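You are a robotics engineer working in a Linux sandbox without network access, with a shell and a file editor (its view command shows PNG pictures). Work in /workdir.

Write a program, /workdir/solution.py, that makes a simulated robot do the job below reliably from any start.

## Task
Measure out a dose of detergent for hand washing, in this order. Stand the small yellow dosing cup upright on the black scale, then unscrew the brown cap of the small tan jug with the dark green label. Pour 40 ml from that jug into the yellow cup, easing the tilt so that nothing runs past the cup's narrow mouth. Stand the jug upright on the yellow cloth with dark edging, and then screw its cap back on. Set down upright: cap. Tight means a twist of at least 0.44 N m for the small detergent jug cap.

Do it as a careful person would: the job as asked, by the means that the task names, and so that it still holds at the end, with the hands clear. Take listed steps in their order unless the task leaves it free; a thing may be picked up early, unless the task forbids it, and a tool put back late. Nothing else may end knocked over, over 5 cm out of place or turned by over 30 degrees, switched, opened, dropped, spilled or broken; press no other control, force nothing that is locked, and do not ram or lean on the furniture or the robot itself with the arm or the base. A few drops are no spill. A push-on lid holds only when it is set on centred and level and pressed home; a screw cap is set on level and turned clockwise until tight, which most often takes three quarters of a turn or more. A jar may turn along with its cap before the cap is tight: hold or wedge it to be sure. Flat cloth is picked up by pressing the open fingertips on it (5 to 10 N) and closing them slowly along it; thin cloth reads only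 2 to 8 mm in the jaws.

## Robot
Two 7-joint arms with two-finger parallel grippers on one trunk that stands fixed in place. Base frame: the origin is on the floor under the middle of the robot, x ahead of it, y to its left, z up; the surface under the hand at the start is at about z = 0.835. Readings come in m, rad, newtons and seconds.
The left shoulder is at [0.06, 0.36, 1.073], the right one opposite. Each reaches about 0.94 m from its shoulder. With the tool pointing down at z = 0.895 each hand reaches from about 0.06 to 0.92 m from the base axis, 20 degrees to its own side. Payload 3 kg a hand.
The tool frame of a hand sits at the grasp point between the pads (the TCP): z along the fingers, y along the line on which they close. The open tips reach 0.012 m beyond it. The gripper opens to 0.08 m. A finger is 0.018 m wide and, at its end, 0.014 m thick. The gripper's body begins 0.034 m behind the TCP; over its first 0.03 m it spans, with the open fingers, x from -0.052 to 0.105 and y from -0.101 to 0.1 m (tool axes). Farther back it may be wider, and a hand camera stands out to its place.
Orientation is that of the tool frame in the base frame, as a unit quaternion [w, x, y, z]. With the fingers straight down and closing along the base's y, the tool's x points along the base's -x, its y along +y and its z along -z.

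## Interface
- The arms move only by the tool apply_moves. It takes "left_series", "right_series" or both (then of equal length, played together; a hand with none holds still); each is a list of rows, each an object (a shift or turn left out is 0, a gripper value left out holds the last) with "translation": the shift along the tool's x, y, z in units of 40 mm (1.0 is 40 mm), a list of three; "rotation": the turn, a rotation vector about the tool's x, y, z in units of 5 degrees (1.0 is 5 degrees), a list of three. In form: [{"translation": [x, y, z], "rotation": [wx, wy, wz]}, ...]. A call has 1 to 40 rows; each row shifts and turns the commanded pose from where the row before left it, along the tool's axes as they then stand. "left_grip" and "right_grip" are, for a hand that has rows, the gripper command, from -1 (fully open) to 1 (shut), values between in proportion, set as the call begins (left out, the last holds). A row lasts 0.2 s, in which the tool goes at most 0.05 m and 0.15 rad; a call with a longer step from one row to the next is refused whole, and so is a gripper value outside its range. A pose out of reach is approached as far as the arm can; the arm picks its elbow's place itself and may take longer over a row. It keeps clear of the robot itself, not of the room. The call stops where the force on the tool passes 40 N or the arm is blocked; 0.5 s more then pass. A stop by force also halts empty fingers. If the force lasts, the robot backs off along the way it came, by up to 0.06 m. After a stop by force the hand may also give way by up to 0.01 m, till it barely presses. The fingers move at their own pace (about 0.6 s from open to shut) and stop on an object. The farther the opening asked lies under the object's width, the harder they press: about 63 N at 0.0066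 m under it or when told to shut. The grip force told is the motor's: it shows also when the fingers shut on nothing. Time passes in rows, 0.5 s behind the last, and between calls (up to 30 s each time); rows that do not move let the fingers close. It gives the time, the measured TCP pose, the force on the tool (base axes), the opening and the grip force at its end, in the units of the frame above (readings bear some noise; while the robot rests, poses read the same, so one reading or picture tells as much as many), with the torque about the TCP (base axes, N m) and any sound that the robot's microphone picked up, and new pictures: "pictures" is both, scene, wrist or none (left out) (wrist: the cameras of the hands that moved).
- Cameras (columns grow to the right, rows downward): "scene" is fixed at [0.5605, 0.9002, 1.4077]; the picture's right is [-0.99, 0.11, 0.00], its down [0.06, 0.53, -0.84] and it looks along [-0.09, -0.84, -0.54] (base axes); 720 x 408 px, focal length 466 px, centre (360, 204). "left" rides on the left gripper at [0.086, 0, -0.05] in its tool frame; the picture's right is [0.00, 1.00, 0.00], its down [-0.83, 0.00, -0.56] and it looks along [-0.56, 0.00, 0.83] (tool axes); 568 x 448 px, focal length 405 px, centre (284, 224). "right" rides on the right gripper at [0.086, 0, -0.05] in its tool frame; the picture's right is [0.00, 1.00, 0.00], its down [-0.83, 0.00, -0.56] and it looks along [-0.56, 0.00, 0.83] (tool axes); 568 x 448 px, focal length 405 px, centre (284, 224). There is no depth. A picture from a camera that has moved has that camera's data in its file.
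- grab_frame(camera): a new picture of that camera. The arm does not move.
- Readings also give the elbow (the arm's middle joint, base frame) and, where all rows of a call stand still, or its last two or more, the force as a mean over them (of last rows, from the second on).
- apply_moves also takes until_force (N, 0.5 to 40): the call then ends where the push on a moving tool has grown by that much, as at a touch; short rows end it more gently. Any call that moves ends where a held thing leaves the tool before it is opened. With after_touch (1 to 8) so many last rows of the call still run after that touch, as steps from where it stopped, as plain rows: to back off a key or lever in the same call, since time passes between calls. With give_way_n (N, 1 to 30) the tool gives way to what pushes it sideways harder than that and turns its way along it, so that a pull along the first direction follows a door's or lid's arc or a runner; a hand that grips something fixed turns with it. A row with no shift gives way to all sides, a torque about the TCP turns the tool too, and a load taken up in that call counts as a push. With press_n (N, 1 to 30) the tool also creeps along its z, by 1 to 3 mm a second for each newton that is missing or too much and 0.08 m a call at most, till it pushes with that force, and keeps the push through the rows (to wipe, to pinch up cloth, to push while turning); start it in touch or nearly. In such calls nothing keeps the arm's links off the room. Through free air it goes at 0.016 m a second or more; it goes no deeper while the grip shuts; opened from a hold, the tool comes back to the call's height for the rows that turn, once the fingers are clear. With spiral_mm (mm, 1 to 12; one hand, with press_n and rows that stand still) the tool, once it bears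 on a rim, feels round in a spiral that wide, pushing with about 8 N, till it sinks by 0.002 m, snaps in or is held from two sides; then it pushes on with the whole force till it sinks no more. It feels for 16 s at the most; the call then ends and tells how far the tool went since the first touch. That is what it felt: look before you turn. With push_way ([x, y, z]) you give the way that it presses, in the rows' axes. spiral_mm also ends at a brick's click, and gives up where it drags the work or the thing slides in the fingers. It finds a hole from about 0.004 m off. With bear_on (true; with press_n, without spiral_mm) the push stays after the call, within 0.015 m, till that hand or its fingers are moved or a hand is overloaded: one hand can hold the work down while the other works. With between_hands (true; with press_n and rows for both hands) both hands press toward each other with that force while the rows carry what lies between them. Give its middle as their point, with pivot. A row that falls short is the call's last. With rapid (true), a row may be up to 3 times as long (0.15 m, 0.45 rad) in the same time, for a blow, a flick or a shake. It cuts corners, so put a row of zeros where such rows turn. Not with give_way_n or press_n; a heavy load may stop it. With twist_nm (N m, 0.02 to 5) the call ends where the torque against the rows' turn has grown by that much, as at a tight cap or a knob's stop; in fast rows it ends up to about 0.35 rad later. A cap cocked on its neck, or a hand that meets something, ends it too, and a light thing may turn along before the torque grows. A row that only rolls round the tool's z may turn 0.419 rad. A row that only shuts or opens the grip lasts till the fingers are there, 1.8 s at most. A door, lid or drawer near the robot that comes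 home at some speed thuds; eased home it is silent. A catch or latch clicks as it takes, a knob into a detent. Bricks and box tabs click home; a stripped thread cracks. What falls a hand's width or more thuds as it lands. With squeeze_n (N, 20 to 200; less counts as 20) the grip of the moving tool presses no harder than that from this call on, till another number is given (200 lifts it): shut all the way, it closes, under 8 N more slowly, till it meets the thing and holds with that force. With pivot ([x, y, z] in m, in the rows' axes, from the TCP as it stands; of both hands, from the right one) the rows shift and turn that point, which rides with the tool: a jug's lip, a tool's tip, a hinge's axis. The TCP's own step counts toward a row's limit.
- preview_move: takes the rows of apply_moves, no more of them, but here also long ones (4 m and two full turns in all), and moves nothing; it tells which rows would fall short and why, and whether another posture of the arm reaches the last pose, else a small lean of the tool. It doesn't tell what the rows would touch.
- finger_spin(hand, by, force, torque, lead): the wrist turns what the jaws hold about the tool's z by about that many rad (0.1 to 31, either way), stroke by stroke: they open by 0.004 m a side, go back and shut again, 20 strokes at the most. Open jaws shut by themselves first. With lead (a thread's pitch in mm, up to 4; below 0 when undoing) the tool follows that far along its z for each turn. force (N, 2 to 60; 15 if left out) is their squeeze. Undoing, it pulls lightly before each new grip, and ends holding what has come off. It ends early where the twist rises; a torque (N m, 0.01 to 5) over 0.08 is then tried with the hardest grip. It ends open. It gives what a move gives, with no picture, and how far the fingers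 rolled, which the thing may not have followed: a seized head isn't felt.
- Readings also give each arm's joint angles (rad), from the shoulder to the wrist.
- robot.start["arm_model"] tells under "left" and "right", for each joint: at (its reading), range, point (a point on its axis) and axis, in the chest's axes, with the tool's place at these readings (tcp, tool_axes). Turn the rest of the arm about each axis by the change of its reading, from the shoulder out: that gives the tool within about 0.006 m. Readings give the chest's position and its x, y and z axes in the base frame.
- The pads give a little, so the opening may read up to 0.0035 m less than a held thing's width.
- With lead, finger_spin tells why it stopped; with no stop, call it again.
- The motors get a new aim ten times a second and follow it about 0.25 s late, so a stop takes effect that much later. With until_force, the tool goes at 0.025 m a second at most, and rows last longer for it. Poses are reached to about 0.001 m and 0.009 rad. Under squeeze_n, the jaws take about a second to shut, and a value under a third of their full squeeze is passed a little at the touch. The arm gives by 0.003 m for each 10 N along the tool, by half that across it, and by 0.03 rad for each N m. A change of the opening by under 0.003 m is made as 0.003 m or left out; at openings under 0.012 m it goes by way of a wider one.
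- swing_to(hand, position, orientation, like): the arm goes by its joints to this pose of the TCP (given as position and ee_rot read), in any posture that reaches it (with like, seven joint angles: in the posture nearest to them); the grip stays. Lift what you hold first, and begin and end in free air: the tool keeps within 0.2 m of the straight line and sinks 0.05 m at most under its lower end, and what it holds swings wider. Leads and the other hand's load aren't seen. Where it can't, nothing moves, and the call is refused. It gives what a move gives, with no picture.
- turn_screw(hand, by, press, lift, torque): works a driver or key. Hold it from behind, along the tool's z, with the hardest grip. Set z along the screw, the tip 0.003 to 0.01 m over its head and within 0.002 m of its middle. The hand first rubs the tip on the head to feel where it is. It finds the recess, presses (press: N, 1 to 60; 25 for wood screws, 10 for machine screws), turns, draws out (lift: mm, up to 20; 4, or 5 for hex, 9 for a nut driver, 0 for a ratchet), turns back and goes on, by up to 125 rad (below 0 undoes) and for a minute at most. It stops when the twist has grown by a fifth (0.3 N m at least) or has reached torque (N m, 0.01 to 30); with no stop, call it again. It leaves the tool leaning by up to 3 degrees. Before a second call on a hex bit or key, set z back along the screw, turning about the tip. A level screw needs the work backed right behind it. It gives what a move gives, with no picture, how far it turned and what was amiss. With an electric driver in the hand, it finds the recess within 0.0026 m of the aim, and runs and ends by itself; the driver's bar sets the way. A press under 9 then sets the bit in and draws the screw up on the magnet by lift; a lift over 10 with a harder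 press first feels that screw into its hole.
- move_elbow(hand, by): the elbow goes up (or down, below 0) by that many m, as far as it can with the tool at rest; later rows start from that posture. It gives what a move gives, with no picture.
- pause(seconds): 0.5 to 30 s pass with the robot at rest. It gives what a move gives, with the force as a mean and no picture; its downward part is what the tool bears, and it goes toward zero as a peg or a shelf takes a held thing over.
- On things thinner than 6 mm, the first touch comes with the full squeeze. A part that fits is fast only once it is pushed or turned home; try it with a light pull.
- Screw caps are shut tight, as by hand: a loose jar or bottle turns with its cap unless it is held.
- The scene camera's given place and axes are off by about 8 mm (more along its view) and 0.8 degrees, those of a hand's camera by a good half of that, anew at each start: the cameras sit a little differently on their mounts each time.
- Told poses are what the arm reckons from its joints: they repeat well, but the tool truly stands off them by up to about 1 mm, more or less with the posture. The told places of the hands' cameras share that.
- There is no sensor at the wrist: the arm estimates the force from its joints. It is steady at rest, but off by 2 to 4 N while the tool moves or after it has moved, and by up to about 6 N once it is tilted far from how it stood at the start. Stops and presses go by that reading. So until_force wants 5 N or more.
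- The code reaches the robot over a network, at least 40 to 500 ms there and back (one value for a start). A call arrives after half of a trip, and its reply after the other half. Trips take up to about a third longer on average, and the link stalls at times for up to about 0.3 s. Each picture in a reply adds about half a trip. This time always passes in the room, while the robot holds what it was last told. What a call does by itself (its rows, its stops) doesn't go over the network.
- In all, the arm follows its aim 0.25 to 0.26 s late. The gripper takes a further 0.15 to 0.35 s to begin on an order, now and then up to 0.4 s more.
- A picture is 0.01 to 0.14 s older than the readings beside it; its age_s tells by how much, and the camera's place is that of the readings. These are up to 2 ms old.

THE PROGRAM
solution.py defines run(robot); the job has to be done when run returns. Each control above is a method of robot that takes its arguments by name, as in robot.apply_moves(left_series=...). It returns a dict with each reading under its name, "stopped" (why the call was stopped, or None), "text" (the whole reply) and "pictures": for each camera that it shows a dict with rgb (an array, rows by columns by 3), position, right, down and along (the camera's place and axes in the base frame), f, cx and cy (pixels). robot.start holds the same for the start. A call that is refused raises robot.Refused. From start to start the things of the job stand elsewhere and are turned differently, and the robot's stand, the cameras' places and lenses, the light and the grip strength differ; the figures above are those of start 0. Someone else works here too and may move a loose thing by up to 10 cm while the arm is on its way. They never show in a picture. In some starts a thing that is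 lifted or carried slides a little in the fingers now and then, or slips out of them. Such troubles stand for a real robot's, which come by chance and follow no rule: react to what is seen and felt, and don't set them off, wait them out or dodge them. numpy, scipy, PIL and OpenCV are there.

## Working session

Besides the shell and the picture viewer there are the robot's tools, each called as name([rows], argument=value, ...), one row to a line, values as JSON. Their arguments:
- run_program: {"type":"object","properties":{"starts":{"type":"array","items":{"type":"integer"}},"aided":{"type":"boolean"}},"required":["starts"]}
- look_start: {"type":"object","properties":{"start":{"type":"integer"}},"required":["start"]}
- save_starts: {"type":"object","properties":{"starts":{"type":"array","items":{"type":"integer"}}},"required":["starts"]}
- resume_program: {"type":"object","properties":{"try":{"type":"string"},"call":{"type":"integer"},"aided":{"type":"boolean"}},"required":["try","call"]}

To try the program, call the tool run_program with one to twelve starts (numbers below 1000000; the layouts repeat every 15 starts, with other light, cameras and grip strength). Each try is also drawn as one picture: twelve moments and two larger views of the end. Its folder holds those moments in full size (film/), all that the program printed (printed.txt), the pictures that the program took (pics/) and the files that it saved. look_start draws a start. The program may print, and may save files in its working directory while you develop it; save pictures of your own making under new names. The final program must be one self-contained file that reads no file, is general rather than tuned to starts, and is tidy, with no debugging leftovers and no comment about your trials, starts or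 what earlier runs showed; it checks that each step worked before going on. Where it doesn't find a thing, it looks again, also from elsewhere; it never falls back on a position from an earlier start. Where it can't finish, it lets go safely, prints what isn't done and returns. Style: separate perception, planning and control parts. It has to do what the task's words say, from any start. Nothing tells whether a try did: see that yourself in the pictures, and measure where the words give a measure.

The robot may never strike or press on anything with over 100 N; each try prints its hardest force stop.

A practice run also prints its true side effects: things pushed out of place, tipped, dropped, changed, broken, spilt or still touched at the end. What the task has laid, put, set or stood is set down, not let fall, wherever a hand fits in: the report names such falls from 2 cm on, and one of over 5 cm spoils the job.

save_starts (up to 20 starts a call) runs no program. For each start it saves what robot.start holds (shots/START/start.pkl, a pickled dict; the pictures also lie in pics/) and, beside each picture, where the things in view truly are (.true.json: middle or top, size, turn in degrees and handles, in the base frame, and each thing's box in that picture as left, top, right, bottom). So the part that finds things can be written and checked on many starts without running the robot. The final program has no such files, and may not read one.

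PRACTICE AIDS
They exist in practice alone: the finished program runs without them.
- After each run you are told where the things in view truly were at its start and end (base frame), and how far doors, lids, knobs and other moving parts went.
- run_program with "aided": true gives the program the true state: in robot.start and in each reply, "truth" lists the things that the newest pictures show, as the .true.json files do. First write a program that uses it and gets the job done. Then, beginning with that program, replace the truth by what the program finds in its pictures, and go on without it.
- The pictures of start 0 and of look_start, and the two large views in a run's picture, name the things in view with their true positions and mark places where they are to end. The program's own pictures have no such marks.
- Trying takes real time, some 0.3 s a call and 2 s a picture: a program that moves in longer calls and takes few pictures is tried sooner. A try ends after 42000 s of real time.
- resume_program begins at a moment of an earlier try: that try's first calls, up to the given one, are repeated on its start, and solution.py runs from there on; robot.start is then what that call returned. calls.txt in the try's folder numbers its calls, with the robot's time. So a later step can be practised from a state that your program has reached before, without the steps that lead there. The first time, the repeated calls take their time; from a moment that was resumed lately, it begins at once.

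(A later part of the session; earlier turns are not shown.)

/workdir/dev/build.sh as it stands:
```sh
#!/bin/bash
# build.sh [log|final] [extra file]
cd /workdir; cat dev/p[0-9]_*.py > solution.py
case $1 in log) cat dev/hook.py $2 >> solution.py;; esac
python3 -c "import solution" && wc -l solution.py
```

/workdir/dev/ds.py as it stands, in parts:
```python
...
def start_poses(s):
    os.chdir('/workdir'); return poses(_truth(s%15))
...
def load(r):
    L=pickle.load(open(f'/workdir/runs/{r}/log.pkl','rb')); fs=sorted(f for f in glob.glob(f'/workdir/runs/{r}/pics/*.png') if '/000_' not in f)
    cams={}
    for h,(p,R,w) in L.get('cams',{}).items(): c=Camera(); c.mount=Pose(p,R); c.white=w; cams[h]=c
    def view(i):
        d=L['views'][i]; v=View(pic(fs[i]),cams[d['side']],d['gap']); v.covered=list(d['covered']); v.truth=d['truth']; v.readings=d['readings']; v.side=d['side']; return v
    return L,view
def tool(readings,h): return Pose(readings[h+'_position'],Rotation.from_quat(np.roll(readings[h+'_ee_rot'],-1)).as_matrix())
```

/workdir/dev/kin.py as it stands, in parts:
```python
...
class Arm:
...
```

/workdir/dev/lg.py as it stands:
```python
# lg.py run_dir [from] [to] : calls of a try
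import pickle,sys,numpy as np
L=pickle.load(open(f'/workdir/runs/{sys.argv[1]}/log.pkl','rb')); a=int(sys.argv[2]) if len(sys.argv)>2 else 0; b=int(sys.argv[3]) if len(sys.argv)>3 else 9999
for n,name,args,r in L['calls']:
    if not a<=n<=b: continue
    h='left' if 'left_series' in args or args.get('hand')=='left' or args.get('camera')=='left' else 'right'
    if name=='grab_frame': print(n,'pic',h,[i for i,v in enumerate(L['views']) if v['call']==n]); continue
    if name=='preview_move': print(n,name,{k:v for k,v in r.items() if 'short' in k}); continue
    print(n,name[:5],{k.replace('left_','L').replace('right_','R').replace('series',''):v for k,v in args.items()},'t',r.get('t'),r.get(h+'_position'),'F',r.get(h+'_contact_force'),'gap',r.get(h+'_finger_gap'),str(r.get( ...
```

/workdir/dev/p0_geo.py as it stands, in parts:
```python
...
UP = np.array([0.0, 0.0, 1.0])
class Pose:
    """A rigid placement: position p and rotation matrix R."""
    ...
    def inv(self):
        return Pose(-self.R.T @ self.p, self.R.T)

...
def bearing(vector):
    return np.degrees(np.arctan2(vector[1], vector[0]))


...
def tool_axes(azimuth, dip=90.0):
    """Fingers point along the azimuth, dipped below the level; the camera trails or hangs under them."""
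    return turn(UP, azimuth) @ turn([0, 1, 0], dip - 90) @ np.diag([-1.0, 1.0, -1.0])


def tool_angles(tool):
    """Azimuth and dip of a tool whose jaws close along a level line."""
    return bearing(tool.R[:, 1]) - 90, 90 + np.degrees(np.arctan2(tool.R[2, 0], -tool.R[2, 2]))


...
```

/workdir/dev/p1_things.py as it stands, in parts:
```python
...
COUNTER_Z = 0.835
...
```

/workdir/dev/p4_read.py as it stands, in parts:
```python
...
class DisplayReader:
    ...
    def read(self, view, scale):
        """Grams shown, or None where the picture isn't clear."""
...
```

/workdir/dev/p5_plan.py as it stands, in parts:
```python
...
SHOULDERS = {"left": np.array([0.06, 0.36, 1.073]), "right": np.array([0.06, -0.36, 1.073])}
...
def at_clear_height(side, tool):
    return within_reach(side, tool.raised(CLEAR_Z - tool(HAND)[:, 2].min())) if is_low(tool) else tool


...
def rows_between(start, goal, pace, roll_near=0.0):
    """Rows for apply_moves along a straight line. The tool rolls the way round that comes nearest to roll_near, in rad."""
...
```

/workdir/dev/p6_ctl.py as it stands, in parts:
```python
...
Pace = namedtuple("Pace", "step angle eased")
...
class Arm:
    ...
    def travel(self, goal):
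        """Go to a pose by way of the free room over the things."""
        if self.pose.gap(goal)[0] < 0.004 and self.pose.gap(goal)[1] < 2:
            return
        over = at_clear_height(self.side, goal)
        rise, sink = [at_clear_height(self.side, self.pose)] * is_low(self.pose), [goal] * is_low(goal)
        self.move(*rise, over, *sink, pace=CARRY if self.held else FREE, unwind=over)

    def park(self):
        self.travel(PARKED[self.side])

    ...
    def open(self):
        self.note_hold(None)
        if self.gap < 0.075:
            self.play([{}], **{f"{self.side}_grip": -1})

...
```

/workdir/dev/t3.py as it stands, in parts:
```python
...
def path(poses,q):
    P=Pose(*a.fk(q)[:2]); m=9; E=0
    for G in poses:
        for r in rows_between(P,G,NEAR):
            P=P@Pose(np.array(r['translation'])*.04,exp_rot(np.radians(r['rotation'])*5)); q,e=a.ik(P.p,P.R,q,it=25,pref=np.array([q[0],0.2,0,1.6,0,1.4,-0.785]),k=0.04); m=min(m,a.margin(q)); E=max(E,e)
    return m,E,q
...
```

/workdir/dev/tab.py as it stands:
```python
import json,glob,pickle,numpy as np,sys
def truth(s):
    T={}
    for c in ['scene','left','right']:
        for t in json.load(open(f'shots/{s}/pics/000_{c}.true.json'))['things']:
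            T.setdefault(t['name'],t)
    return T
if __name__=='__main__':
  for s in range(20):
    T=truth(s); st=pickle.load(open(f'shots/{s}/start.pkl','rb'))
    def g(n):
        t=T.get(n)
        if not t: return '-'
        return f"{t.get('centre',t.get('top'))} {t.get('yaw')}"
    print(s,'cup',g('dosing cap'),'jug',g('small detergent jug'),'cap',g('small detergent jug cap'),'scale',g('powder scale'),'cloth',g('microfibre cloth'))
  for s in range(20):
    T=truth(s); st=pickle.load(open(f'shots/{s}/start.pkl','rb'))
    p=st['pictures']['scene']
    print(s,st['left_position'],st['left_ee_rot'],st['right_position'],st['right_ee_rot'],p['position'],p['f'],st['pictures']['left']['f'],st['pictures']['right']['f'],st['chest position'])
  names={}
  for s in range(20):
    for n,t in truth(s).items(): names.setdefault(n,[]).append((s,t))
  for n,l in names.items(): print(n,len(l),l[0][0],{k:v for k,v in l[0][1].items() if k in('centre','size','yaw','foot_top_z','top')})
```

```bash
cd /workdir/dev; cat > t14.py <<'E'
exec(open('/workdir/dev/ds.py').read())
import re
for d in sorted(glob.glob('/workdir/runs/0[23]*_start*')):
    run=os.path.basename(d)
    if not run[:3] in('022','031','032'): continue
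    try: L,view=load(run)
    except Exception as e: continue
    sc=start_poses(int(run.split('start')[1]))['scale']([.085,0,0])
    C=L['calls']
    for i,(n,name,a,r) in enumerate(C):
        if 'left the tool' in str(r.get('stopped')):
            h='left' if '(left' in r['stopped'] else 'right'
            print(run,n,h,'at',(np.array(r[h+'_position'])-sc).round(2),r.get('where',[])[-4:-1])
E
python3 t14.py; ls /workdir/runs/032_start43; python3 lg.py 032_start36 60 80 | cut -c1-260
```

```text
022_start24 66 right at [ 0.02 -0.28  0.14] ['set_cap_aside', 'stand', 'set_down']
022_start27 229 right at [ 0.02 -0.28  0.22] ['jug_onto_cloth', 'carry_jug', 'travel']
032_start35 78 right at [ 0.05 -0.29  0.05] ['set_cap_aside', 'stand', 'set_down']
032_start36 63 right at [-0.05 -0.25  0.23] ['_atth', 'unscrew', 'take_cap_off']
032_start37 75 right at [-0.05 -0.25  0.27] ['unscrew', 'take_cap_off', 'travel']
032_start41 45 left at [ 0.04 -0.29  0.23] ['unscrew', 'hold_jug', 'bring_jug_to']
032_start41 82 left at [-0.06  0.18  0.15] ['set_cap_aside', 'lift_jug_aside', 'carry_jug']
032_start41 110 left at [-0.06 -0.23  0.16] ['set_cap_aside', 'lift_jug_aside', 'carry_jug']
032_start43 67 right at [ 0.05 -0.29  0.2 ] ['set_cap_aside', 'stand', 'set_down']
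032_start44 278 right at [ 0.03 -0.31  0.17] ['jug_onto_cloth', 'carry_jug', 'travel']
calls.txt
film
film.png
log.pkl
pics
printed.txt
solution.py
60 apply {'R': 1, 'Rgrip': 1, 'squeeze_n': 200} t 109.5 [0.4818, 0.1477, 1.0296] F [-0.3, 1.3, 0.4] gap 0.0296  
61 finge {'hand': 'right', 'by': -9, 'force': 60, 'torque': 1.5, 'lead': -3} t 133.8 [0.4826, 0.1475, 1.0392] F [-0.1, 0.6, -1.2] gap 0.0296 it has come off its thread and is still held 
62 apply {'R': 1, 'Rgrip': 1, 'squeeze_n': 20} t 135.2 [0.4827, 0.1475, 1.0391] F [-0.2, 0.5, -1.0] gap 0.0296  
63 apply {'R': 7, 'until_force': 12} t 137.0 [0.482, 0.1479, 1.0609] F [-0.7, 1.8, -0.8] gap 0.0238 stopped in row 7 (right hand): the held thing left the tool; the comma 
64 apply {'R': 1, 'Rgrip': -1} t 138.5 [0.4821, 0.1478, 1.0609] F [-0.5, 1.6, -0.8] gap 0.0796  
65 apply {'R': 5} t 140.2 [0.4817, 0.1476, 1.1306] F [0.0, 0.6, -0.3] gap 0.0796  
66 apply {'R': 26} t 146.2 [0.4818, 0.1483, 1.1415] F [-0.2, -0.5, 0.5] gap 0.0796  
67 pic right [19]
68 apply {'R': 8} t 148.8 [0.4816, 0.1483, 1.1105] F [-0.1, 0.5, 0.3] gap 0.0796  
69 pic right [20]
70 apply {'R': 3} t 150.6 [0.4829, 0.1476, 1.0681] F [-0.3, 1.0, -0.6] gap 0.0796  
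71 apply {'R': 9, 'until_force': 8} t 153.1 [0.4833, 0.147, 1.0334] F [0.2, 0.5, 1.2] gap 0.0796  
72 apply {'R': 1, 'Rgrip': 1, 'squeeze_n': 200} t 154.6 [0.4832, 0.1473, 1.0337] F [0.4, 2.0, 0.7] gap 0.0292  
73 finge {'hand': 'right', 'by': -9, 'force': 60, 'torque': 1.5, 'lead': -3} t 169.9 [0.4833, 0.148, 1.0338] F [-0.2, 0.5, -1.4] gap 0.0456 the twist at the wrist rose to the torque asked for 
74 finge {'hand': 'right', 'by': -9, 'force': 60, 'torque': 1.5, 'lead': -3} t 187.6 [0.484, 0.1474, 1.0341] F [-0.1, 0.9, -0.1] gap 0.0459 the twist at the wrist rose to the torque asked for 
75 finge {'hand': 'right', 'by': -9, 'force': 60, 'torque': 1.5, 'lead': -3} t 204.8 [0.4846, 0.1483, 1.0348] F [-0.5, 1.5, 0.5] gap 0.0452 the twist at the wrist rose to the torque asked for 
76 apply {'R': 1, 'Rgrip': -1} t 206.1 [0.4846, 0.1483, 1.0348] F [-0.5, 1.6, 0.4] gap 0.0799  
77 apply {'R': 5} t 207.8 [0.4841, 0.1483, 1.1047] F [0.9, 0.1, 0.1] gap 0.0799  
78 apply {'R': 2} t 208.9 [0.4823, 0.1489, 1.1405] F [0.3, 1.1, -0.2] gap 0.0799  
79 pic right [21]
80 apply {'R': 8} t 211.6 [0.4822, 0.1497, 1.1098] F [-0.5, 0.5, 0.4] gap 0.0799  
```

```bash
cd /workdir/dev; grep -h DROP ../runs/033*/printed.txt; cat > t15.py <<'E'
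exec(open('/workdir/dev/ds.py').read())
for s in range(15):
    o=start_poses(s); F=o['scale']@Pose([.085,0,0]); I=F.inv()
    print(s,F.p[:2].round(3),round(F.yaw,1),'cloth',I(o['cloth'].p)[:2].round(3),'jug',I(o['jug'].p)[:2].round(2),round(o['jug'].yaw),'cup',I(o['cup'].p)[:2].round(2))
import itertools
for d in sorted(glob.glob('/workdir/runs/0[23]*_start*')):
    run=os.path.basename(d)
    if not run[:3] in('022','031','032'): continue
    L,view=load(run)
    for n,name,a,r in L['calls']:
        w=r.get('where',[])
        if 'set_cap_on_neck' in w and ('spiral_mm' in a): print(run,n,'spiral',r.get('stopped'))
    print(run,sum('set_cap_on_neck' in r.get('where',[]) and 'lower' in r['where'] for n,name,a,r in L['calls']),end='; ')
E
python3 t15.py; cat kin.py
```

```text
DROP cloth 0.18 at [0.589 0.039] moved [ 0.225 -0.118] z 0.852 tilt 98
DROP cloth 0.18 at [0.488 0.04 ] moved [-0.072  0.079] z 0.853 tilt 97
DROP cloth 0.18 at [0.489 0.04 ] moved [ 0.124 -0.003] z 0.853 tilt 97
DROP counter 0.02 at [0.53 0.16] moved [-0.051  0.016] z 0.853 tilt 97
DROP cloth 0.18 at [0.49 0.04] moved [-0.111  0.172] z 0.853 tilt 97
DROP counter 0.05 at [0.53  0.161] moved [-0.073  0.006] z 0.853 tilt 97
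DROP cloth 0.1 at [0.489 0.04 ] moved [ 0.084 -0.087] z 0.853 tilt 97
0 [0.53 0.4 ] 0.0 cloth [ 0.021 -0.42 ] jug [ 0.14 -0.31] 173 cup [ 0.04 -0.13]
1 [0.48 0.45] 0.0 cloth [ 0.021 -0.42 ] jug [-0.01 -0.25] -164 cup [ 0.01 -0.15]
2 [0.48 0.5 ] 0.0 cloth [ 0.021 -0.42 ] jug [-0.01 -0.31] 9 cup [-0.06 -0.2 ]
3 [0.58 0.45] 0.0 cloth [ 0.021 -0.42 ] jug [-0.06 -0.31] 10 cup [ 0.06 -0.19]
4 [0.48 0.45] 0.0 cloth [ 0.021 -0.42 ] jug [-0.05 -0.3 ] -164 cup [ 0.05 -0.15]
5 [0.53 0.45] 0.0 cloth [ 0.021 -0.42 ] jug [-0.03 -0.26] -172 cup [ 0.06 -0.15]
6 [0.53 0.4 ] 0.0 cloth [ 0.021 -0.42 ] jug [-0.01 -0.29] -150 cup [ 0.03 -0.16]
7 [0.53 0.45] 0.0 cloth [ 0.021 -0.42 ] jug [-0.02 -0.26] -141 cup [-0.06 -0.15]
8 [0.58 0.45] 0.0 cloth [ 0.021 -0.42 ] jug [-0.07 -0.31] 175 cup [-0.09 -0.2 ]
9 [0.53 0.45] 0.0 cloth [ 0.021 -0.42 ] jug [-0.06 -0.27] -78 cup [-0.11 -0.14]
10 [0.53 0.5 ] 0.0 cloth [ 0.021 -0.42 ] jug [-0.08 -0.24] -83 cup [ 0.07 -0.16]
11 [0.53 0.45] 0.0 cloth [ 0.021 -0.42 ] jug [ 0.17 -0.35] -88 cup [-0.09 -0.14]
12 [0.53 0.45] 0.0 cloth [ 0.021 -0.42 ] jug [-0.06 -0.29] 3 cup [-0.07 -0.17]
13 [0.53 0.4 ] 0.0 cloth [ 0.021 -0.42 ] jug [-0.12 -0.27] -2 cup [-0.11 -0.17]
14 [0.53 0.5 ] 0.0 cloth [ 0.021 -0.42 ] jug [-0.09 -0.31] 36 cup [ 0.03 -0.19]
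022_start20 0; 022_start21 298 spiral stopped in row 3 (right hand): it sank and bears again, or is held from two sides; the commanded pose is now the measured one
022_start21 2; 022_start22 1; 022_start23 1; 022_start24 0; 022_start27 0; 031_start23 0; 031_start25 0; 031_start26 1; 031_start28 1; 031_start29 0; 031_start30 259 spiral stopped in row 3 (right hand): it sank and bears again, or is held from two sides; the commanded pose is now the measured one
031_start30 2; 031_start31 318 spiral stopped in row 3 (right hand): it sank and bears again, or is held from two sides; the commanded pose is now the measured one
031_start31 2; 031_start32 1; 032_start33 1; 032_start34 2; 032_start35 305 spiral stopped in row 3 (right hand): it sank and bears again, or is held from two sides; the commanded pose is now the measured one
032_start35 2; 032_start36 0; 032_start37 0; 032_start38 1; 032_start39 1; 032_start40 1; 032_start41 0; 032_start42 1; 032_start43 0; 032_start44 0; import pickle,numpy as np
from lib0 import *
st=pickle.load(open('/workdir/shots/0/start.pkl','rb'))
CH=np.array([0,0,1.073])
def rod(a,t):
    K=np.array([[0,-a[2],a[1]],[a[2],0,-a[0]],[-a[1],a[0],0]]); return np.eye(3)+np.sin(t)*K+(1-np.cos(t))*K@K
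class Arm:
    def __init__(s,h):
        m=st['arm_model'][h]; s.at=np.array(m['at']); s.rg=np.array(m['range']); s.pt=np.array(m['point'])+CH; s.ax=np.array([unit(a) for a in m['axis']]); s.tcp=np.array(m['tcp'])+CH
        s.R=Rot.from_matrix(np.array(m['tool_axes']).T).as_matrix()
    def fk(s,q):
        R=np.eye(3);t=np.zeros(3);P=[];A=[]
        for i in range(7):
            P.append(R@s.pt[i]+t);A.append(R@s.ax[i])
            r=rod(s.ax[i],q[i]-s.at[i]); t=t+R@(s.pt[i]-r@s.pt[i]); R=R@r
        return R@s.tcp+t,R@s.R,np.array(P),np.array(A)
    def ik(s,p,R,q,it=60,pref=None,k=0.0):
        q=q.copy()
        for i in range(it):
            x,X,P,A=s.fk(q)
            e=np.r_[p-x,0.3*Rot.from_matrix(R@X.T).as_rotvec()]
            J=np.vstack([np.cross(A,x-P).T,0.3*A.T])
            Ji=J.T@np.linalg.inv(J@J.T+1e-4*np.eye(6))
            dq=Ji@e
            if pref is not None and i<it-4: dq+=k*(np.eye(7)-Ji@J)@(pref-q)
            elif np.linalg.norm(e)<1e-4: break
            q=np.clip(q+dq*min(1,0.3/np.abs(dq).max()),s.rg[:,0],s.rg[:,1])
        return q,np.linalg.norm(e)
    def margin(s,q): return min((q-s.rg[:,0]).min(),(s.rg[:,1]-q).min())
    def family(s,p,R,n=60,seed=0):
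        rng=np.random.default_rng(seed);out=[]
        for i in range(n):
            q0=rng.uniform(s.rg[:,0],s.rg[:,1]);q0[0]*=0.5;q0[2]*=0.5
            q,e=s.ik(p,R,q0)
            if e<1e-3: out.append(q)
        return out
```

View /workdir/start0/pics/000_scene.png

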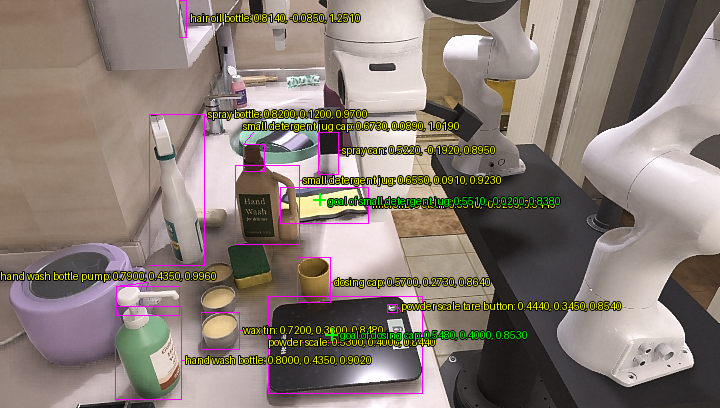

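```bash
cd /workdir/dev; cat > t15.py <<'E'
exec(open('/workdir/dev/ds.py').read())
for d in sorted(glob.glob('/workdir/runs/0[23]*_start*')):
    run=os.path.basename(d)
    if not run[:3] in('021','022','031','032'): continue
    L,view=load(run); C=L['calls']
    seq=[(n,name,a,r) for n,name,a,r in C if 'set_cap_on_neck' in r.get('where',[]) and name=='apply_moves' and 'leave_cap_on_neck' not in r['where'] and 'look_at_neck' not in r['where']]
    if not seq: continue
    spin=[r for n,name,a,r in C if name=='finger_spin' and a['by']>0]
    p0=np.array(seq[0][3]['right_position'])
    print(run,' | '.join(('S' if 'spiral_mm' in a else '')+str(((np.array(r['right_position'])-p0)*1e3).round(1).tolist())+str(r['right_contact_force']) for n,name,a,r in seq[1:]), 'spin',spin and ((np.array(spin[0]['right_position'])-p0)*1e3).round(1))
E
python3 t15.py; python3 -c "
import kin,numpy as np
print(kin.Arm('left').rg, kin.Arm('right').rg)"
```

```text
021_start10 [-0.1, 0.2, -26.4][-2.8, 0.1, 1.8] spin [  1.    0.2 -29.4]
021_start4 [0.4, 0.3, -14.5][0.3, -0.8, 2.0] | [0.3, 0.4, -14.6][0.2, -1.3, 0.7] | S[-3.6, 1.2, -25.6][-1.0, -0.9, 2.8] spin [ -2.8  -0.1 -27.7]
022_start21 [1.1, 0.5, -15.5][0.6, -0.3, 1.8] | [0.9, 0.7, -16.2][-0.1, 0.0, 2.5] | S[2.3, 4.3, -26.0][0.7, 0.5, -0.3] spin [  2.2   4.2 -30.1]
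022_start22 [-0.1, 0.4, -26.4][1.1, 0.1, 1.5] spin [ -1.8   0.2 -27.4]
022_start23 [0.3, -0.6, -26.3][0.5, 1.5, -0.1] spin [  0.3  -0.4 -28.8]
031_start26 [0.2, 0.3, -25.6][-0.5, 0.2, 1.0] spin [ -0.6  -0.2 -27.8]
031_start28 [0.1, 0.3, -26.6][-2.5, 4.0, 0.1] spin [ -0.8  -0.6 -28.7]
031_start30 [0.3, 0.2, -18.2][1.1, 0.1, 1.4] | [0.7, 0.3, -18.4][1.9, 0.0, 1.0] | S[3.4, 3.3, -28.0][-1.0, -1.3, 3.0] spin [  1.4   2.8 -29. ]
031_start31 [-0.2, -0.7, -18.0][2.9, -2.0, 0.6] | [-0.1, -0.5, -18.5][1.4, -1.7, 0.0] | S[-1.2, 3.3, -28.1][2.2, 0.0, 1.0] spin [ -1.9   1.7 -28.3]
031_start32 [-0.2, 0.9, -25.8][-0.4, 0.7, 1.9] spin [  0.    0.7 -26.9]
032_start33 [0.1, -1.0, -25.1][1.1, -1.4, 2.5] spin [ -0.8  -0.7 -27. ]
032_start34 [0.2, 0.1, -17.4][0.3, -0.3, 1.1] | [0.0, -0.1, -27.3][-0.9, 0.5, 2.1] spin [  0.   -0.1 -30.2]
032_start35 [0.6, 0.0, -16.1][0.6, -1.2, 0.7] | [0.7, 0.4, -16.6][0.9, 0.3, 2.4] | S[-0.2, 2.7, -27.0][0.9, -1.0, 3.8] spin [ -1.    1.9 -29.9]
032_start38 [0.3, 0.3, -26.2][1.5, -1.1, 0.1] spin [ -0.2   0.  -28.5]
032_start39 [-0.2, -0.5, -25.9][-1.7, 0.9, 1.7] spin [ -1.6  -1.6 -29.1]
032_start40 [-0.3, -0.4, -25.6][0.8, 1.1, -0.4] spin [ -2.1   0.  -27.7]
032_start42 [1.3, -0.2, -23.8][1.1, -1.7, 0.0] spin [  0.8   0.7 -27.7]
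[[-2.86234  2.86234]
 [-1.72788  1.72788]
 [-2.86234  2.86234]
 [ 0.10472  3.03687]
 [-2.86234  2.86234]
 [-0.57596  3.12414]
 [-3.64774  2.07694]] [[-2.86234  2.86234]
 [-1.72788  1.72788]
 [-2.86234  2.86234]
 [ 0.10472  3.03687]
 [-2.86234  2.86234]
 [-0.57596  3.12414]
 [-3.64774  2.07694]]
```

```bash
cd /workdir/dev; cat > x4.py <<'E'


def run(robot):
    T={t['name']:t for t in robot.start['truth']}; sc=np.array(T['powder scale']['centre']); sc[2]=COUNTER_Z
    L,R=Arm(robot,'left'),Arm(robot,'right'); first=True
    for arm,other in((L,R),(R,L)):
        other.park()
        place=Pose(sc+[.05,-.22,0]); out=bearing(place.p-SHOULDERS[arm.side]); sg={'left':1,'right':-1}[arm.side]
        for off in(-175,-160,-145,-130,-115,-100,-85,60,80):
            az=out+sg*off
            over=at_clear_height(arm.side,Pose(place.p,tool_axes(az,90)))
            try: arm.travel(over)
            except Trouble as t: print('travel',t)
            goal=Pose(place.p+.032*UP,tool_axes(az,154)); big=Pace(.04,12,False)
            rows=rows_between(arm.pose,at_clear_height(arm.side,goal),big)+rows_between(at_clear_height(arm.side,goal),goal,big)
            r=robot.preview_move(**{arm.side+'_series':rows})
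            if first: print({k:v for k,v in r.items() if k!='truth'}); first=False
            print(arm.side,off,r['text'][:330].replace('\n',' '))
E
./build.sh log dev/x4.py
```

```text
1798 solution.py
```

run_program(starts=[2,3], aided=true)

```text
start 2: the program ran to its end; ended at 48 s after 38 calls; force stops 0; side effects: none; picture: runs/034_start2/film.png
truly, at the start (base frame, m): dosing cap middle [0.422, 0.302, 0.864], turned -6.0 degrees; powder scale pan top [0.498, 0.5, 0.853], turned -90.0 degrees; small detergent jug middle [0.492, 0.195, 0.923], turned 9.0 degrees; microfibre cloth middle [0.501, 0.08, 0.844], its own corners [[0.449, 0.029, 0.838], [0.615, 0.056, 0.841], [0.555, 0.151, 0.839], [0.391, 0.13, 0.838]], 45% lying open; small detergent jug cap middle [0.474, 0.192, 1.019], turned 9.0 degrees; spray can cap middle [0.472, -0.092, 0.968], turned 70.0 degrees; face mist nozzle middle [0.472, -0.092, 0.964], slid to -0.0 (shut 0.0, open 0.004); powder scale tare button middle [0.394, 0.445, 0.854], slid to -0.0 (shut 0.0, open 0.002); powder scale middle [0.48, 0.5, 0.844], turned -90.0 degrees; spray can middle [0.472, -0.092, 0.895], turned 70.0 degrees; detergent jug cap middle [0.427, -0.262, 1.076], turned -97.0 degrees; hand wash bottle pump middle [0.74, 0.535, 0.996], slid to -0.0 (shut 0.0, open 0.013); wax tin middle [0.67, 0.46, 0.848], turned -90.0 degrees; wax tin middle [0.682, 0.395, 0.848], turned -90.0 degrees; sponge middle [0.64, 0.3, 0.851]
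truly, at the end (base frame, m): dosing cap middle [0.422, 0.302, 0.864], turned -6.0 degrees; powder scale pan top [0.498, 0.5, 0.853], turned -90.0 degrees; small detergent jug middle [0.492, 0.195, 0.923], turned 9.0 degrees; microfibre cloth middle [0.501, 0.08, 0.844], its own corners [[0.449, 0.029, 0.838], [0.615, 0.056, 0.841], [0.555, 0.151, 0.839], [0.391, 0.13, 0.838]], 45% lying open; small detergent jug cap middle [0.474, 0.192, 1.019], turned 9.0 degrees; sponge middle [0.64, 0.3, 0.851]; spray bottle middle [0.77, 0.22, 0.97], turned 110.0 degrees; wax tin middle [0.694, 0.33, 0.848], turned -90.0 degrees; powder scale tare button middle [0.394, 0.445, 0.854], slid to -0.0 (shut 0.0, open 0.002); spray can cap middle [0.472, -0.092, 0.968], turned 70.0 degrees; wax tin middle [0.682, 0.395, 0.848], turned -90.0 degrees; powder scale middle [0.48, 0.5, 0.844], turned -90.0 degrees; soap bar middle [0.75, 0.125, 0.848], turned -10.0 degrees; hand wash bottle pump middle [0.74, 0.535, 0.996], slid to -0.0 (shut 0.0, open 0.013); spray can middle [0.472, -0.092, 0.895], turned 70.0 degrees; wax tin middle [0.67, 0.46, 0.848], turned -90.0 degrees
truly, parts that move: face mist nozzle slides from 0 (shut) to 4 (open) mm: -0 at the start, -0 to -0 on the way, -0 at the end; powder scale tare button slides from 0 (shut) to 2 (open) mm: -0 at the start, -0 to -0 on the way, -0 at the end; hand wash bottle pump slides from 0 (shut) to 13 (open) mm: -0 at the start, -0 to -0 on the way, -0 at the end; wax warmer dial turns from 0 (shut) to 120 (open) degrees: 0 at the start, 0 to 0 on the way, 0 at the end; electric toothbrush power button slides from 0 (shut) to 2 (open) mm: -0 at the start, -0 to -0 on the way, -0 at the end
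{'stopped': None, 'text': 'left hand would fall short: row 12, 13 (row 12: joint 5 at its end (1 is at the shoulder); short by 0.01 m and 0.0 rad; no clear posture reaches the last pose from here; it does with the tool turned by [0.122, -0.017, 0.227] rad about the base axes)', 'left hand would fall short': 'row 12, 13 (row 12: joint 5 at its end (1 is at the shoulder); short by 0.01 m and 0.0 rad; no clear posture reaches the last pose from here; it does with the tool turned by [0.122, -0.017, 0.227] rad about the base axes)', 'pictures': {}}
left -175 left hand would fall short: row 12, 13 (row 12: joint 5 at its end (1 is at the shoulder); short by 0.01 m and 0.0 rad; no clear posture reaches the last pose from here; it does with the tool turned by [0.122, -0.017, 0.227] rad about the base axes)
left -160 every row is in reach
left -145 every row is in reach
left -130 every row is in reach
left -115 every row is in reach
left -100 every row is in reach
left -85 every row is in reach
left 60 every row is in reach
left 80 every row is in reach
right -175 every row is in reach
right -160 every row is in reach
right -145 every row is in reach
right -130 every row is in reach
right -115 every row is in reach
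right -100 every row is in reach
right -85 right hand would fall short: row 11, 12, 13 (row 11: the arm is stretched; short by 0.01 m and 0.0 rad; no clear posture reaches the last pose from here; it does with the tool turned by [0.175, -0.157, 0.471] rad about the base axes)
right 60 right hand would fall short: row 9, 10, 11, 12, 13, 14 (row 9: the arm is stretched; short by 0.009 m and 0.0 rad; no clear posture reaches the last pose from here)
right 80 right hand would fall short: row 10, 11, 12, 13 (row 10: the arm is stretched; short by 0.011 m and 0.0 rad; no clear posture reaches the last pose from here; it does with the tool turned by [0.209, -0.105, -0.471] rad about the base axes)

start 3: the program ran to its end; ended at 49 s after 38 calls; force stops 0; side effects: none; picture: runs/034_start3/film.png
truly, at the start (base frame, m): dosing cap middle [0.641, 0.257, 0.864], turned -129.0 degrees; powder scale pan top [0.598, 0.45, 0.853], turned -90.0 degrees; small detergent jug middle [0.54, 0.142, 0.923], turned 10.0 degrees; microfibre cloth middle [0.601, 0.03, 0.844], its own corners [[0.549, -0.021, 0.838], [0.715, 0.006, 0.841], [0.655, 0.101, 0.839], [0.491, 0.08, 0.838]], 45% lying open; spray can cap middle [0.572, -0.142, 0.968], turned 70.0 degrees; face mist nozzle middle [0.572, -0.142, 0.964], slid to -0.0 (shut 0.0, open 0.004); small detergent jug cap middle [0.522, 0.139, 1.019], turned 9.0 degrees; detergent jug cap middle [0.527, -0.312, 1.076], turned -97.0 degrees; spray can middle [0.572, -0.142, 0.895], turned 70.0 degrees; powder scale tare button middle [0.494, 0.395, 0.854], slid to -0.0 (shut 0.0, open 0.002); powder scale middle [0.58, 0.45, 0.844], turned -90.0 degrees; hand wash bottle pump middle [0.84, 0.485,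 0.996], slid to -0.0 (shut 0.0, open 0.013); spray bottle trigger middle [0.883, 0.136, 1.06], turned to -0.0 degrees (shut 0.0, open 20.0); big detergent jug middle [0.523, -0.341, 0.952], turned -97.0 degrees; wax tin middle [0.77, 0.41, 0.848], turned -90.0 degrees
truly, at the end (base frame, m): dosing cap middle [0.641, 0.257, 0.864], turned -129.0 degrees; powder scale pan top [0.598, 0.45, 0.853], turned -90.0 degrees; small detergent jug middle [0.54, 0.142, 0.923], turned 10.0 degrees; microfibre cloth middle [0.601, 0.03, 0.844], its own corners [[0.549, -0.021, 0.838], [0.715, 0.006, 0.841], [0.655, 0.101, 0.839], [0.491, 0.08, 0.838]], 45% lying open; small detergent jug cap middle [0.522, 0.139, 1.019], turned 9.0 degrees; sponge middle [0.74, 0.25, 0.851]; spray bottle trigger middle [0.883, 0.136, 1.06], turned to -0.0 degrees (shut 0.0, open 20.0); spray can cap middle [0.572, -0.142, 0.968], turned 70.0 degrees; face mist nozzle middle [0.572, -0.142, 0.964], slid to -0.0 (shut 0.0, open 0.004); powder scale tare button middle [0.494, 0.395, 0.854], slid to -0.0 (shut 0.0, open 0.002); spray bottle middle [0.87, 0.17, 0.97], turned 110.0 degrees; wax tin middle [0.794, 0.28, 0.848], turned -90.0 degrees; spray can middle [0.572, -0.142, 0.895], turned 70.0 degrees; wax tin middle [0.782, 0.345, 0.848], turned -90.0 degrees; powder scale middle [0.58, 0.45, 0.844], turned -90.0 degrees; soap bar middle [0.85, 0.075, 0.848], turned -10.0 degrees
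truly, parts that move: face mist nozzle slides from 0 (shut) to 4 (open) mm: -0 at the start, -0 to -0 on the way, -0 at the end; powder scale tare button slides from 0 (shut) to 2 (open) mm: -0 at the start, -0 to -0 on the way, -0 at the end; hand wash bottle pump slides from 0 (shut) to 13 (open) mm: -0 at the start, -0 to -0 on the way, -0 at the end; spray bottle trigger turns from 0 (shut) to 20 (open) degrees: -0 at the start, -0 to -0 on the way, -0 at the end
{'stopped': None, 'text': 'left hand would fall short: row 13 (row 13: joint 5 at its end (1 is at the shoulder); short by 0.019 m and 0.0 rad; no clear posture reaches the last pose from here; it does with the tool turned by [0.105, -0.017, 0.227] rad about the base axes)', 'left hand would fall short': 'row 13 (row 13: joint 5 at its end (1 is at the shoulder); short by 0.019 m and 0.0 rad; no clear posture reaches the last pose from here; it does with the tool turned by [0.105, -0.017, 0.227] rad about the base axes)', 'pictures': {}}
left -175 left hand would fall short: row 13 (row 13: joint 5 at its end (1 is at the shoulder); short by 0.019 m and 0.0 rad; no clear posture reaches the last pose from here; it does with the tool turned by [0.105, -0.017, 0.227] rad about the base axes)
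left -160 every row is in reach
left -145 every row is in reach
left -130 every row is in reach
left -115 every row is in reach
left -100 every row is in reach
left -85 every row is in reach
left 60 every row is in reach
left 80 every row is in reach
right -175 every row is in reach
right -160 every row is in reach
right -145 every row is in reach
right -130 every row is in reach
right -115 every row is in reach
right -100 right hand would fall short: row 13 (row 13: the arm is stretched; short by 0.028 m and 0.0 rad; no clear posture reaches the last pose from here; it does with the tool turned by [0.192, -0.122, 0.471] rad about the base axes)
right -85 right hand would fall short: row 11, 12, 13, 14 (row 11: the arm is stretched; short by 0.029 m and 0.0 rad; no clear posture reaches the last pose from here)
right 60 right hand would fall short: row 9, 10, 11, 12, 13, 14, 15 (row 9: the arm is stretched; short by 0.008 m and 0.0 rad; no clear posture reaches the last pose from here)
right 80 right hand would fall short: row 10, 11, 12, 13, 14 (row 10: the arm is stretched; short by 0.022 m and 0.0 rad; no clear posture reaches the last pose from here)
```

```bash
cd /workdir/dev; python3 - <<'E'
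exec(open('/workdir/dev/ds.py').read())
L,view=load('033_start34')
for n,name,a,r in L['calls']:
    if 388<=n<=397 and name!='grab_frame':
        T=tool(r,'left'); U=tool(r,'right'); print(n,a,T.p,np.round(tool_angles(T)),r['left_elbow'],r['left_joint angles'],r['left_contact_force'],r.get('stopped'),'R',U.p,r['right_elbow'],r['where'][-3:])
E
grep -v '^  off' ../runs/033_start34/printed.txt | tail -22 | cut -c1-330
```

```text
388 {'left_series': 21} [0.5463 0.0014 0.9559] [-60.  66.] [0.0269, 0.0392, 1.1258] [1.93, 1.424, -1.656, 2.161, 1.81, 1.443, -1.316] [-1.5, 0.7, 0.5] None R [ 0.4217 -0.3397  1.2394] [-0.0202, -0.1929, 1.342] ['close_in', 'travel', 'move']
390 {'left_series': 4} [ 0.5616 -0.0237  0.8895] [-59.  66.] [0.0452, 0.036, 1.1149] [1.874, 1.419, -1.494, 2.068, 1.88, 1.3, -1.297] [1.3, 1.5, 1.0] None R [ 0.4217 -0.3397  1.2395] [-0.0202, -0.1929, 1.342] ['fetch', 'close_in', 'move']
392 {'left_series': 1} [ 0.5633 -0.026   0.8851] [-59.  66.] [0.0471, 0.0361, 1.1132] [1.868, 1.421, -1.484, 2.058, 1.885, 1.293, -1.297] [1.6, 1.3, 2.2] None R [ 0.4218 -0.3397  1.2394] [-0.0202, -0.1929, 1.342] ['take', 'shut_on', 'move']
393 {'left_series': 9, 'until_force': 8} [ 0.5711 -0.0354  0.853 ] [-60.  66.] [0.061, 0.0359, 1.1119] [1.822, 1.403, -1.398, 2.0, 1.902, 1.215, -1.318] [-0.7, 0.0, 1.9] None R [ 0.4218 -0.3397  1.2394] [-0.0202, -0.1929, 1.342] ['take', 'shut_on', 'ease_to']
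394 {'left_series': 1, 'left_grip': 1, 'squeeze_n': 20} [ 0.571  -0.0361  0.8532] [-60.  66.] [0.061, 0.0359, 1.1119] [1.822, 1.401, -1.398, 1.998, 1.902, 1.215, -1.314] [-0.2, -0.1, 1.9] None R [ 0.4218 -0.3398  1.2394] [-0.0202, -0.1929, 1.342] ['fetch', 'take', 'shut_on']
395 {'left_series': 40} [0.5326 0.1619 1.0644] [-143.  154.] [-0.0669, 0.0609, 1.1079] [2.231, 1.473, -1.623, 2.498, 0.764, 0.543, -2.339] [1.2, -2.4, 0.0] None R [ 0.4217 -0.3398  1.2394] [-0.0202, -0.1929, 1.342] ['set_down', 'travel', 'move']
396 {'left_series': 8} [0.5334 0.1615 0.8962] [-143.  154.] [-0.0469, 0.052, 1.0681] [2.145, 1.497, -1.222, 2.473, 0.866, 0.325, -2.082] [1.0, -1.7, 0.0] stopped in row 8 (left hand): the arm was blocked (forearm on something outside); the commanded pose is now the measured one R [ 0.4217 -0.3398  1.2394] [-0.0202, -0.1929, 1.342] ['set_down', 'travel', 'move']
397 {'left_series': 40} [0.362  0.5245 1.1526] [17. 75.] [0.0858, 0.084, 1.246] [1.669, 1.203, -2.457, 2.62, 0.766, 1.381, -0.878] [-0.2, 0.7, 2.6] None R [ 0.4216 -0.3397  1.2395] [-0.0202, -0.1929, 1.342] ['look_from', 'travel', 'move']
  call 85 apply_moves 186.2 None {'heard': 'thud'} ['_atth', '_drops', 'open']
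DROP cloth 0.18 at [0.488 0.04 ] moved [-0.072  0.079] z 0.853 tilt 97
  call 122 apply_moves 265.7 None {'heard': 'thud'} ['_atth', '_drops', 'open']
DROP cloth 0.18 at [0.489 0.04 ] moved [ 0.124 -0.003] z 0.853 tilt 97
  none: confirm CAP_LOOK v 38 ['close_in', 'recognise'] ([0.611, 0.038, 0.858], 79)
  none: confirm CAP_LOOK v 43 ['close_in', 'recognise'] ([0.611, 0.038, 0.858], 79)
  none: confirm CAP_LOOK v 48 ['close_in', 'recognise'] ([0.611, 0.038, 0.858], 79)
DROP counter 0.02 at [0.53 0.16] moved [-0.051  0.016] z 0.853 tilt 97
  call 264 apply_moves 541.9 None {'heard': 'thud'} ['_atth', '_drops', 'open']
DROP cloth 0.18 at [0.49 0.04] moved [-0.111  0.172] z 0.853 tilt 97
DROP counter 0.05 at [0.53  0.161] moved [-0.073  0.006] z 0.853 tilt 97
  call 373 apply_moves 782.0 None {'heard': 'thud'} ['_atth', '_drops', 'open']
DROP cloth 0.1 at [0.489 0.04 ] moved [ 0.084 -0.087] z 0.853 tilt 97
  call 396 apply_moves 832.8 stopped in row 8 (left hand): the arm was blocked (forearm on something outside); the commanded pose is now the measured one {} ['set_down', 'travel', 'move']
Trouble: the left hand stopped 7 mm and 1 degrees short. stopped in row 8 (left hand): the arm was blocked (forearm on something outside); the commanded pose is now the measured one
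Trouble: the left jaws shut to 28 mm, which isn't the jug
Trouble: the left jaws shut to 28 mm, which isn't the jug
Trouble: the left jaws shut to 28 mm, which isn't the jug
Trouble: the left jaws shut to 28 mm, which isn't the jug
Not done: pour 40 ml; stand the jug on the cloth; screw the cap back on; check the result.
steps [(20, 23), (37, 55), (65, 138), (76, 166), (445, 931)]
```

```bash
cd /workdir/dev; python3 - <<'E'
exec(open('/workdir/dev/ds.py').read())
import pickle
for run in('034_start2','032_start33'):
    L=pickle.load(open(f'/workdir/runs/{run}/log.pkl','rb')); last=None
    for n,name,a,r in L['calls']:
        if 'left_series' in a or a.get('hand')=='left' and name!='preview_move':
            if 'left_position' not in r: continue
            T=tool(r,'left'); e=np.array(r['left_elbow'])
            if last is None or np.linalg.norm(e-last)>0.04: print(n,T.p.round(2),np.round(tool_angles(T)),e.round(2),np.round(r['left_joint angles'],1),r['where'][-3:-1]); last=e
    print()
E
```

```text
Traceback (most recent call last):
  File "<stdin>", line 4, in <module>
FileNotFoundError: [Errno 2] No such file or directory: '/workdir/runs/034_start2/log.pkl'
```

```bash
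cd /workdir/dev; cat > el.py <<'E'
exec(open('/workdir/dev/ds.py').read())
h=sys.argv[1]
for run in sys.argv[2:]:
    L=pickle.load(open(f'/workdir/runs/{run}/log.pkl','rb')); last=None
    for n,name,a,r in L['calls']:
        if h+'_series' in a or a.get('hand')==h and name!='preview_move':
            if h+'_position' not in r: continue
            T=tool(r,h); e=np.array(r[h+'_elbow'])
            if last is None or np.linalg.norm(e-last)>0.05: print(n,T.p.round(2),np.round(tool_angles(T)),e.round(2),np.round(r[h+'_joint angles'],1),r['where'][-3:-1]); last=e
    print()
E
python3 el.py left 032_start33 032_start38
```

```text
1 [0.42 0.58 1.2 ] [ 0. 90.] [-0.02  0.38  1.39] [-0.1 -0.5 -0.3  2.2 -0.2  1.4 -0.4] ['park', 'travel']
11 [0.42 0.25 1.15] [45. 90.] [-0.05  0.33  1.38] [-0.1 -0.6  0.3  2.4  0.2  1.3  0.9] ['look_from', 'travel']
13 [0.42 0.42 1.18] [  0. 100.] [-0.02  0.36  1.39] [-0.  -0.5 -0.1  2.3 -0.1  1.5 -0.1] ['look_from', 'travel']
15 [0.37 0.43 1.18] [-35.  88.] [-0.11  0.39  1.35] [ 0.1 -0.8 -0.2  2.5 -0.1  1.4 -0.7] ['look_from', 'travel']
17 [0.51 0.25 1.25] [-60. 100.] [0.08 0.35 1.4 ] [ 0.3 -0.2  0.   1.8 -0.1  1.7 -0.8] ['look_from', 'travel']
21 [0.64 0.26 0.99] [15. 90.] [0.21 0.34 1.36] [0.2 0.2 0.  2.  0.  0.9 0.4] ['close_in', 'travel']
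26 [0.64 0.26 0.88] [15. 90.] [0.26 0.33 1.33] [ 0.2  0.4  0.   2.1 -0.   0.7  0.4] ['take', 'shut_on']
28 [0.6  0.45 0.91] [15. 90.] [0.21 0.38 1.36] [-0.1  0.2 -0.1  2.2  0.   0.7  0.1] ['stand', 'set_down']
31 [0.6  0.45 1.11] [15. 90.] [0.13 0.37 1.39] [-0.1 -0.  -0.1  2.  -0.   1.2  0.1] ['stand', 'set_down']
32 [0.51 0.39 1.15] [35. 91.] [0.03 0.36 1.4 ] [-0.1 -0.3 -0.   2.2  0.   1.3  0.5] ['look_from', 'travel']
34 [0.56 0.46 1.18] [-15. 108.] [0.15 0.37 1.38] [-0.   0.  -0.1  1.7 -0.1  1.7 -0.4] ['look_from', 'travel']
36 [0.55 0.55 1.16] [-65.  92.] [0.1  0.38 1.4 ] [-0.1 -0.1 -0.2  2.  -0.1  1.3 -1.5] ['look_from', 'travel']
38 [0.52 0.14 1.14] [ 5. 90.] [0.09 0.33 1.4 ] [ 0.1 -0.1  0.3  2.1  0.1  1.2  0.5] ['close_in', 'travel']
49 [0.52 0.31 1.11] [-85.  65.] [0.05 0.37 1.4 ] [ 0.1 -0.3 -0.1  2.3  0.4  1.1 -1.7] ['close_in', 'travel']
51 [0.52 0.26 0.95] [-83.  20.] [0.19 0.37 1.37] [ 0.2  0.2 -0.3  2.4  1.4  1.3 -2.6] ['take', 'shut_on']
66 [0.53 0.65 0.95] [-73.  21.] [0.27 0.5  1.29] [-0.4  0.6 -0.6  1.8  1.1  1.9 -2.6] ['lift_jug_aside', 'carry_jug']
78 [0.58 0.51 0.99] [-95.  57.] [0.3  0.41 1.29] [-0.1  0.6 -0.4  1.5  0.4  2.  -2. ] ['_atth', 'pour']
213 [0.52 0.65 0.97] [-73.  21.] [0.25 0.5  1.3 ] [-0.5  0.6 -0.4  1.8  1.1  1.8 -2.6] ['_atth', 'pour']
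232 [0.56 0.09 0.99] [-73.  21.] [0.17 0.33 1.38] [ 0.2  0.1  0.1  2.4  1.8  0.9 -2.4] ['jug_onto_cloth', 'carry_jug']
235 [0.58 0.05 0.95] [-68.  21.] [0.21 0.31 1.36] [ 0.2  0.3  0.2  2.3  2.   0.8 -2.6] ['_atth', 'jug_onto_cloth']
268 [0.55 0.11 1.11] [-68.  65.] [0.09 0.34 1.4 ] [ 0.2 -0.2  0.2  2.2  0.5  0.8 -1.1] ['check_result', 'release_jug']
269 [ 0.49 -0.04  1.16] [35. 92.] [0.15 0.3  1.38] [ 0.2  0.1  0.5  1.7 -0.   1.3  1.4] ['look_from', 'travel']
271 [0.55 0.04 1.18] [-15. 109.] [0.23 0.3  1.35] [ 0.1  0.3  0.5  1.3 -0.   1.8  0.4] ['look_from', 'travel']
273 [0.54 0.13 1.16] [-65.  92.] [0.1  0.32 1.4 ] [-0.  -0.1  0.5  1.9  0.   1.3 -0.7] ['look_from', 'travel']
275 [0.5  0.39 1.16] [35. 92.] [0.04 0.32 1.4 ] [-0.4 -0.4  0.3  2.2  0.1  1.3  0.4] ['look_from', 'travel']
277 [0.56 0.46 1.18] [-15. 108.] [0.15 0.38 1.39] [-0.4  0.   0.2  1.7 -0.1  1.7 -0.4] ['look_from', 'travel']
281 [0.42 0.58 1.2 ] [ 0. 90.] [0.02 0.32 1.39] [-0.7 -0.4  0.1  2.2  0.1  1.4 -0.6] ['park', 'travel']

1 [0.42 0.58 1.2 ] [ 0. 90.] [-0.01  0.37  1.39] [-0.2 -0.5 -0.3  2.2 -0.1  1.4 -0.4] ['park', 'travel']
11 [0.42 0.25 1.15] [45. 90.] [-0.06  0.32  1.38] [-0.1 -0.6  0.4  2.4  0.2  1.3  0.9] ['look_from', 'travel']
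13 [0.42 0.42 1.18] [  0. 100.] [-0.02  0.36  1.39] [-0.1 -0.5 -0.   2.3 -0.   1.5 -0.1] ['look_from', 'travel']
15 [0.37 0.43 1.18] [-35.  88.] [-0.11  0.38  1.35] [ 0.  -0.8 -0.2  2.5 -0.1  1.4 -0.7] ['look_from', 'travel']
17 [0.51 0.25 1.25] [-60. 100.] [0.07 0.35 1.4 ] [ 0.2 -0.2  0.1  1.8 -0.1  1.7 -0.8] ['look_from', 'travel']
26 [0.49 0.25 0.88] [-60.  78.] [0.15 0.33 1.39] [ 0.4  0.  -0.1  2.7  0.5  0.3 -1.2] ['take', 'shut_on']
28 [0.6  0.45 0.91] [-60.  78.] [0.21 0.37 1.36] [ 0.1  0.2 -0.3  2.3  0.4  0.7 -1.6] ['stand', 'set_down']
31 [0.59 0.46 1.11] [-60.  78.] [0.12 0.38 1.39] [ 0.1 -0.1 -0.3  2.1  0.2  1.1 -1.4] ['stand', 'set_down']
32 [0.51 0.39 1.15] [35. 92.] [0.03 0.36 1.4 ] [-0.  -0.3 -0.   2.2  0.   1.3  0.6] ['look_from', 'travel']
34 [0.56 0.46 1.18] [-15. 108.] [0.16 0.37 1.38] [-0.   0.  -0.1  1.7 -0.1  1.7 -0.4] ['look_from', 'travel']
36 [0.55 0.55 1.16] [-65.  92.] [0.1  0.39 1.4 ] [-0.1 -0.1 -0.2  2.  -0.1  1.3 -1.5] ['look_from', 'travel']
38 [0.51 0.14 1.14] [-95.  90.] [0.08 0.34 1.4 ] [ 0.3 -0.2  0.2  2.1  0.   1.2 -1.2] ['close_in', 'travel']
49 [0.52 0.31 1.11] [-85.  65.] [0.05 0.38 1.4 ] [ 0.2 -0.3 -0.2  2.3  0.4  1.1 -1.7] ['close_in', 'travel']
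51 [0.52 0.26 0.95] [-84.  20.] [0.19 0.36 1.37] [ 0.3  0.2 -0.4  2.4  1.4  1.4 -2.6] ['take', 'shut_on']
66 [0.52 0.65 0.95] [-74.  20.] [0.28 0.49 1.28] [-0.3  0.7 -0.7  1.8  1.1  2.  -2.6] ['lift_jug_aside', 'carry_jug']
77 [0.52 0.65 0.95] [-74.  20.] [0.23 0.52 1.3 ] [-0.7  0.6 -0.2  1.8  1.   1.8 -2.5] ['_atth']
78 [0.58 0.51 0.99] [-96.  56.] [0.29 0.44 1.29] [-0.3  0.6 -0.2  1.4  0.3  2.  -1.9] ['_atth', 'pour']
203 [0.52 0.65 0.97] [-74.  21.] [0.23 0.52 1.3 ] [-0.7  0.5 -0.2  1.8  1.   1.8 -2.5] ['_atth', 'pour']
222 [0.56 0.09 0.99] [-74.  21.] [0.17 0.34 1.38] [-0.   0.1  0.3  2.4  1.8  0.9 -2.4] ['jug_onto_cloth', 'carry_jug']
224 [0.58 0.05 0.95] [-69.  20.] [0.22 0.32 1.36] [ 0.   0.3  0.4  2.3  2.   0.8 -2.6] ['_atth', 'jug_onto_cloth']
257 [0.55 0.11 1.11] [-69.  65.] [0.08 0.33 1.4 ] [-0.1 -0.2  0.5  2.2  0.5  0.8 -1.1] ['check_result', 'release_jug']
258 [ 0.49 -0.04  1.16] [35. 92.] [0.15 0.3  1.38] [ 0.   0.1  0.8  1.8 -0.   1.3  1.4] ['look_from', 'travel']
260 [0.55 0.04 1.18] [-15. 108.] [0.24 0.32 1.34] [-0.1  0.4  0.8  1.4 -0.1  1.8  0.5] ['look_from', 'travel']
262 [0.54 0.13 1.16] [-65.  92.] [0.1  0.31 1.39] [-0.4 -0.1  0.8  2.   0.1  1.3 -0.7] ['look_from', 'travel']
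264 [0.51 0.39 1.16] [35. 92.] [0.04 0.28 1.39] [-0.8 -0.4  0.6  2.2  0.3  1.3  0.3] ['look_from', 'travel']
266 [0.56 0.46 1.18] [-15. 108.] [0.15 0.38 1.38] [-0.7  0.1  0.6  1.7 -0.1  1.7 -0.4] ['look_from', 'travel']
270 [0.42 0.58 1.2 ] [ 0. 90.] [0.05 0.28 1.39] [-1.  -0.5  0.4  2.2  0.2  1.4 -0.7] ['park', 'travel']
```

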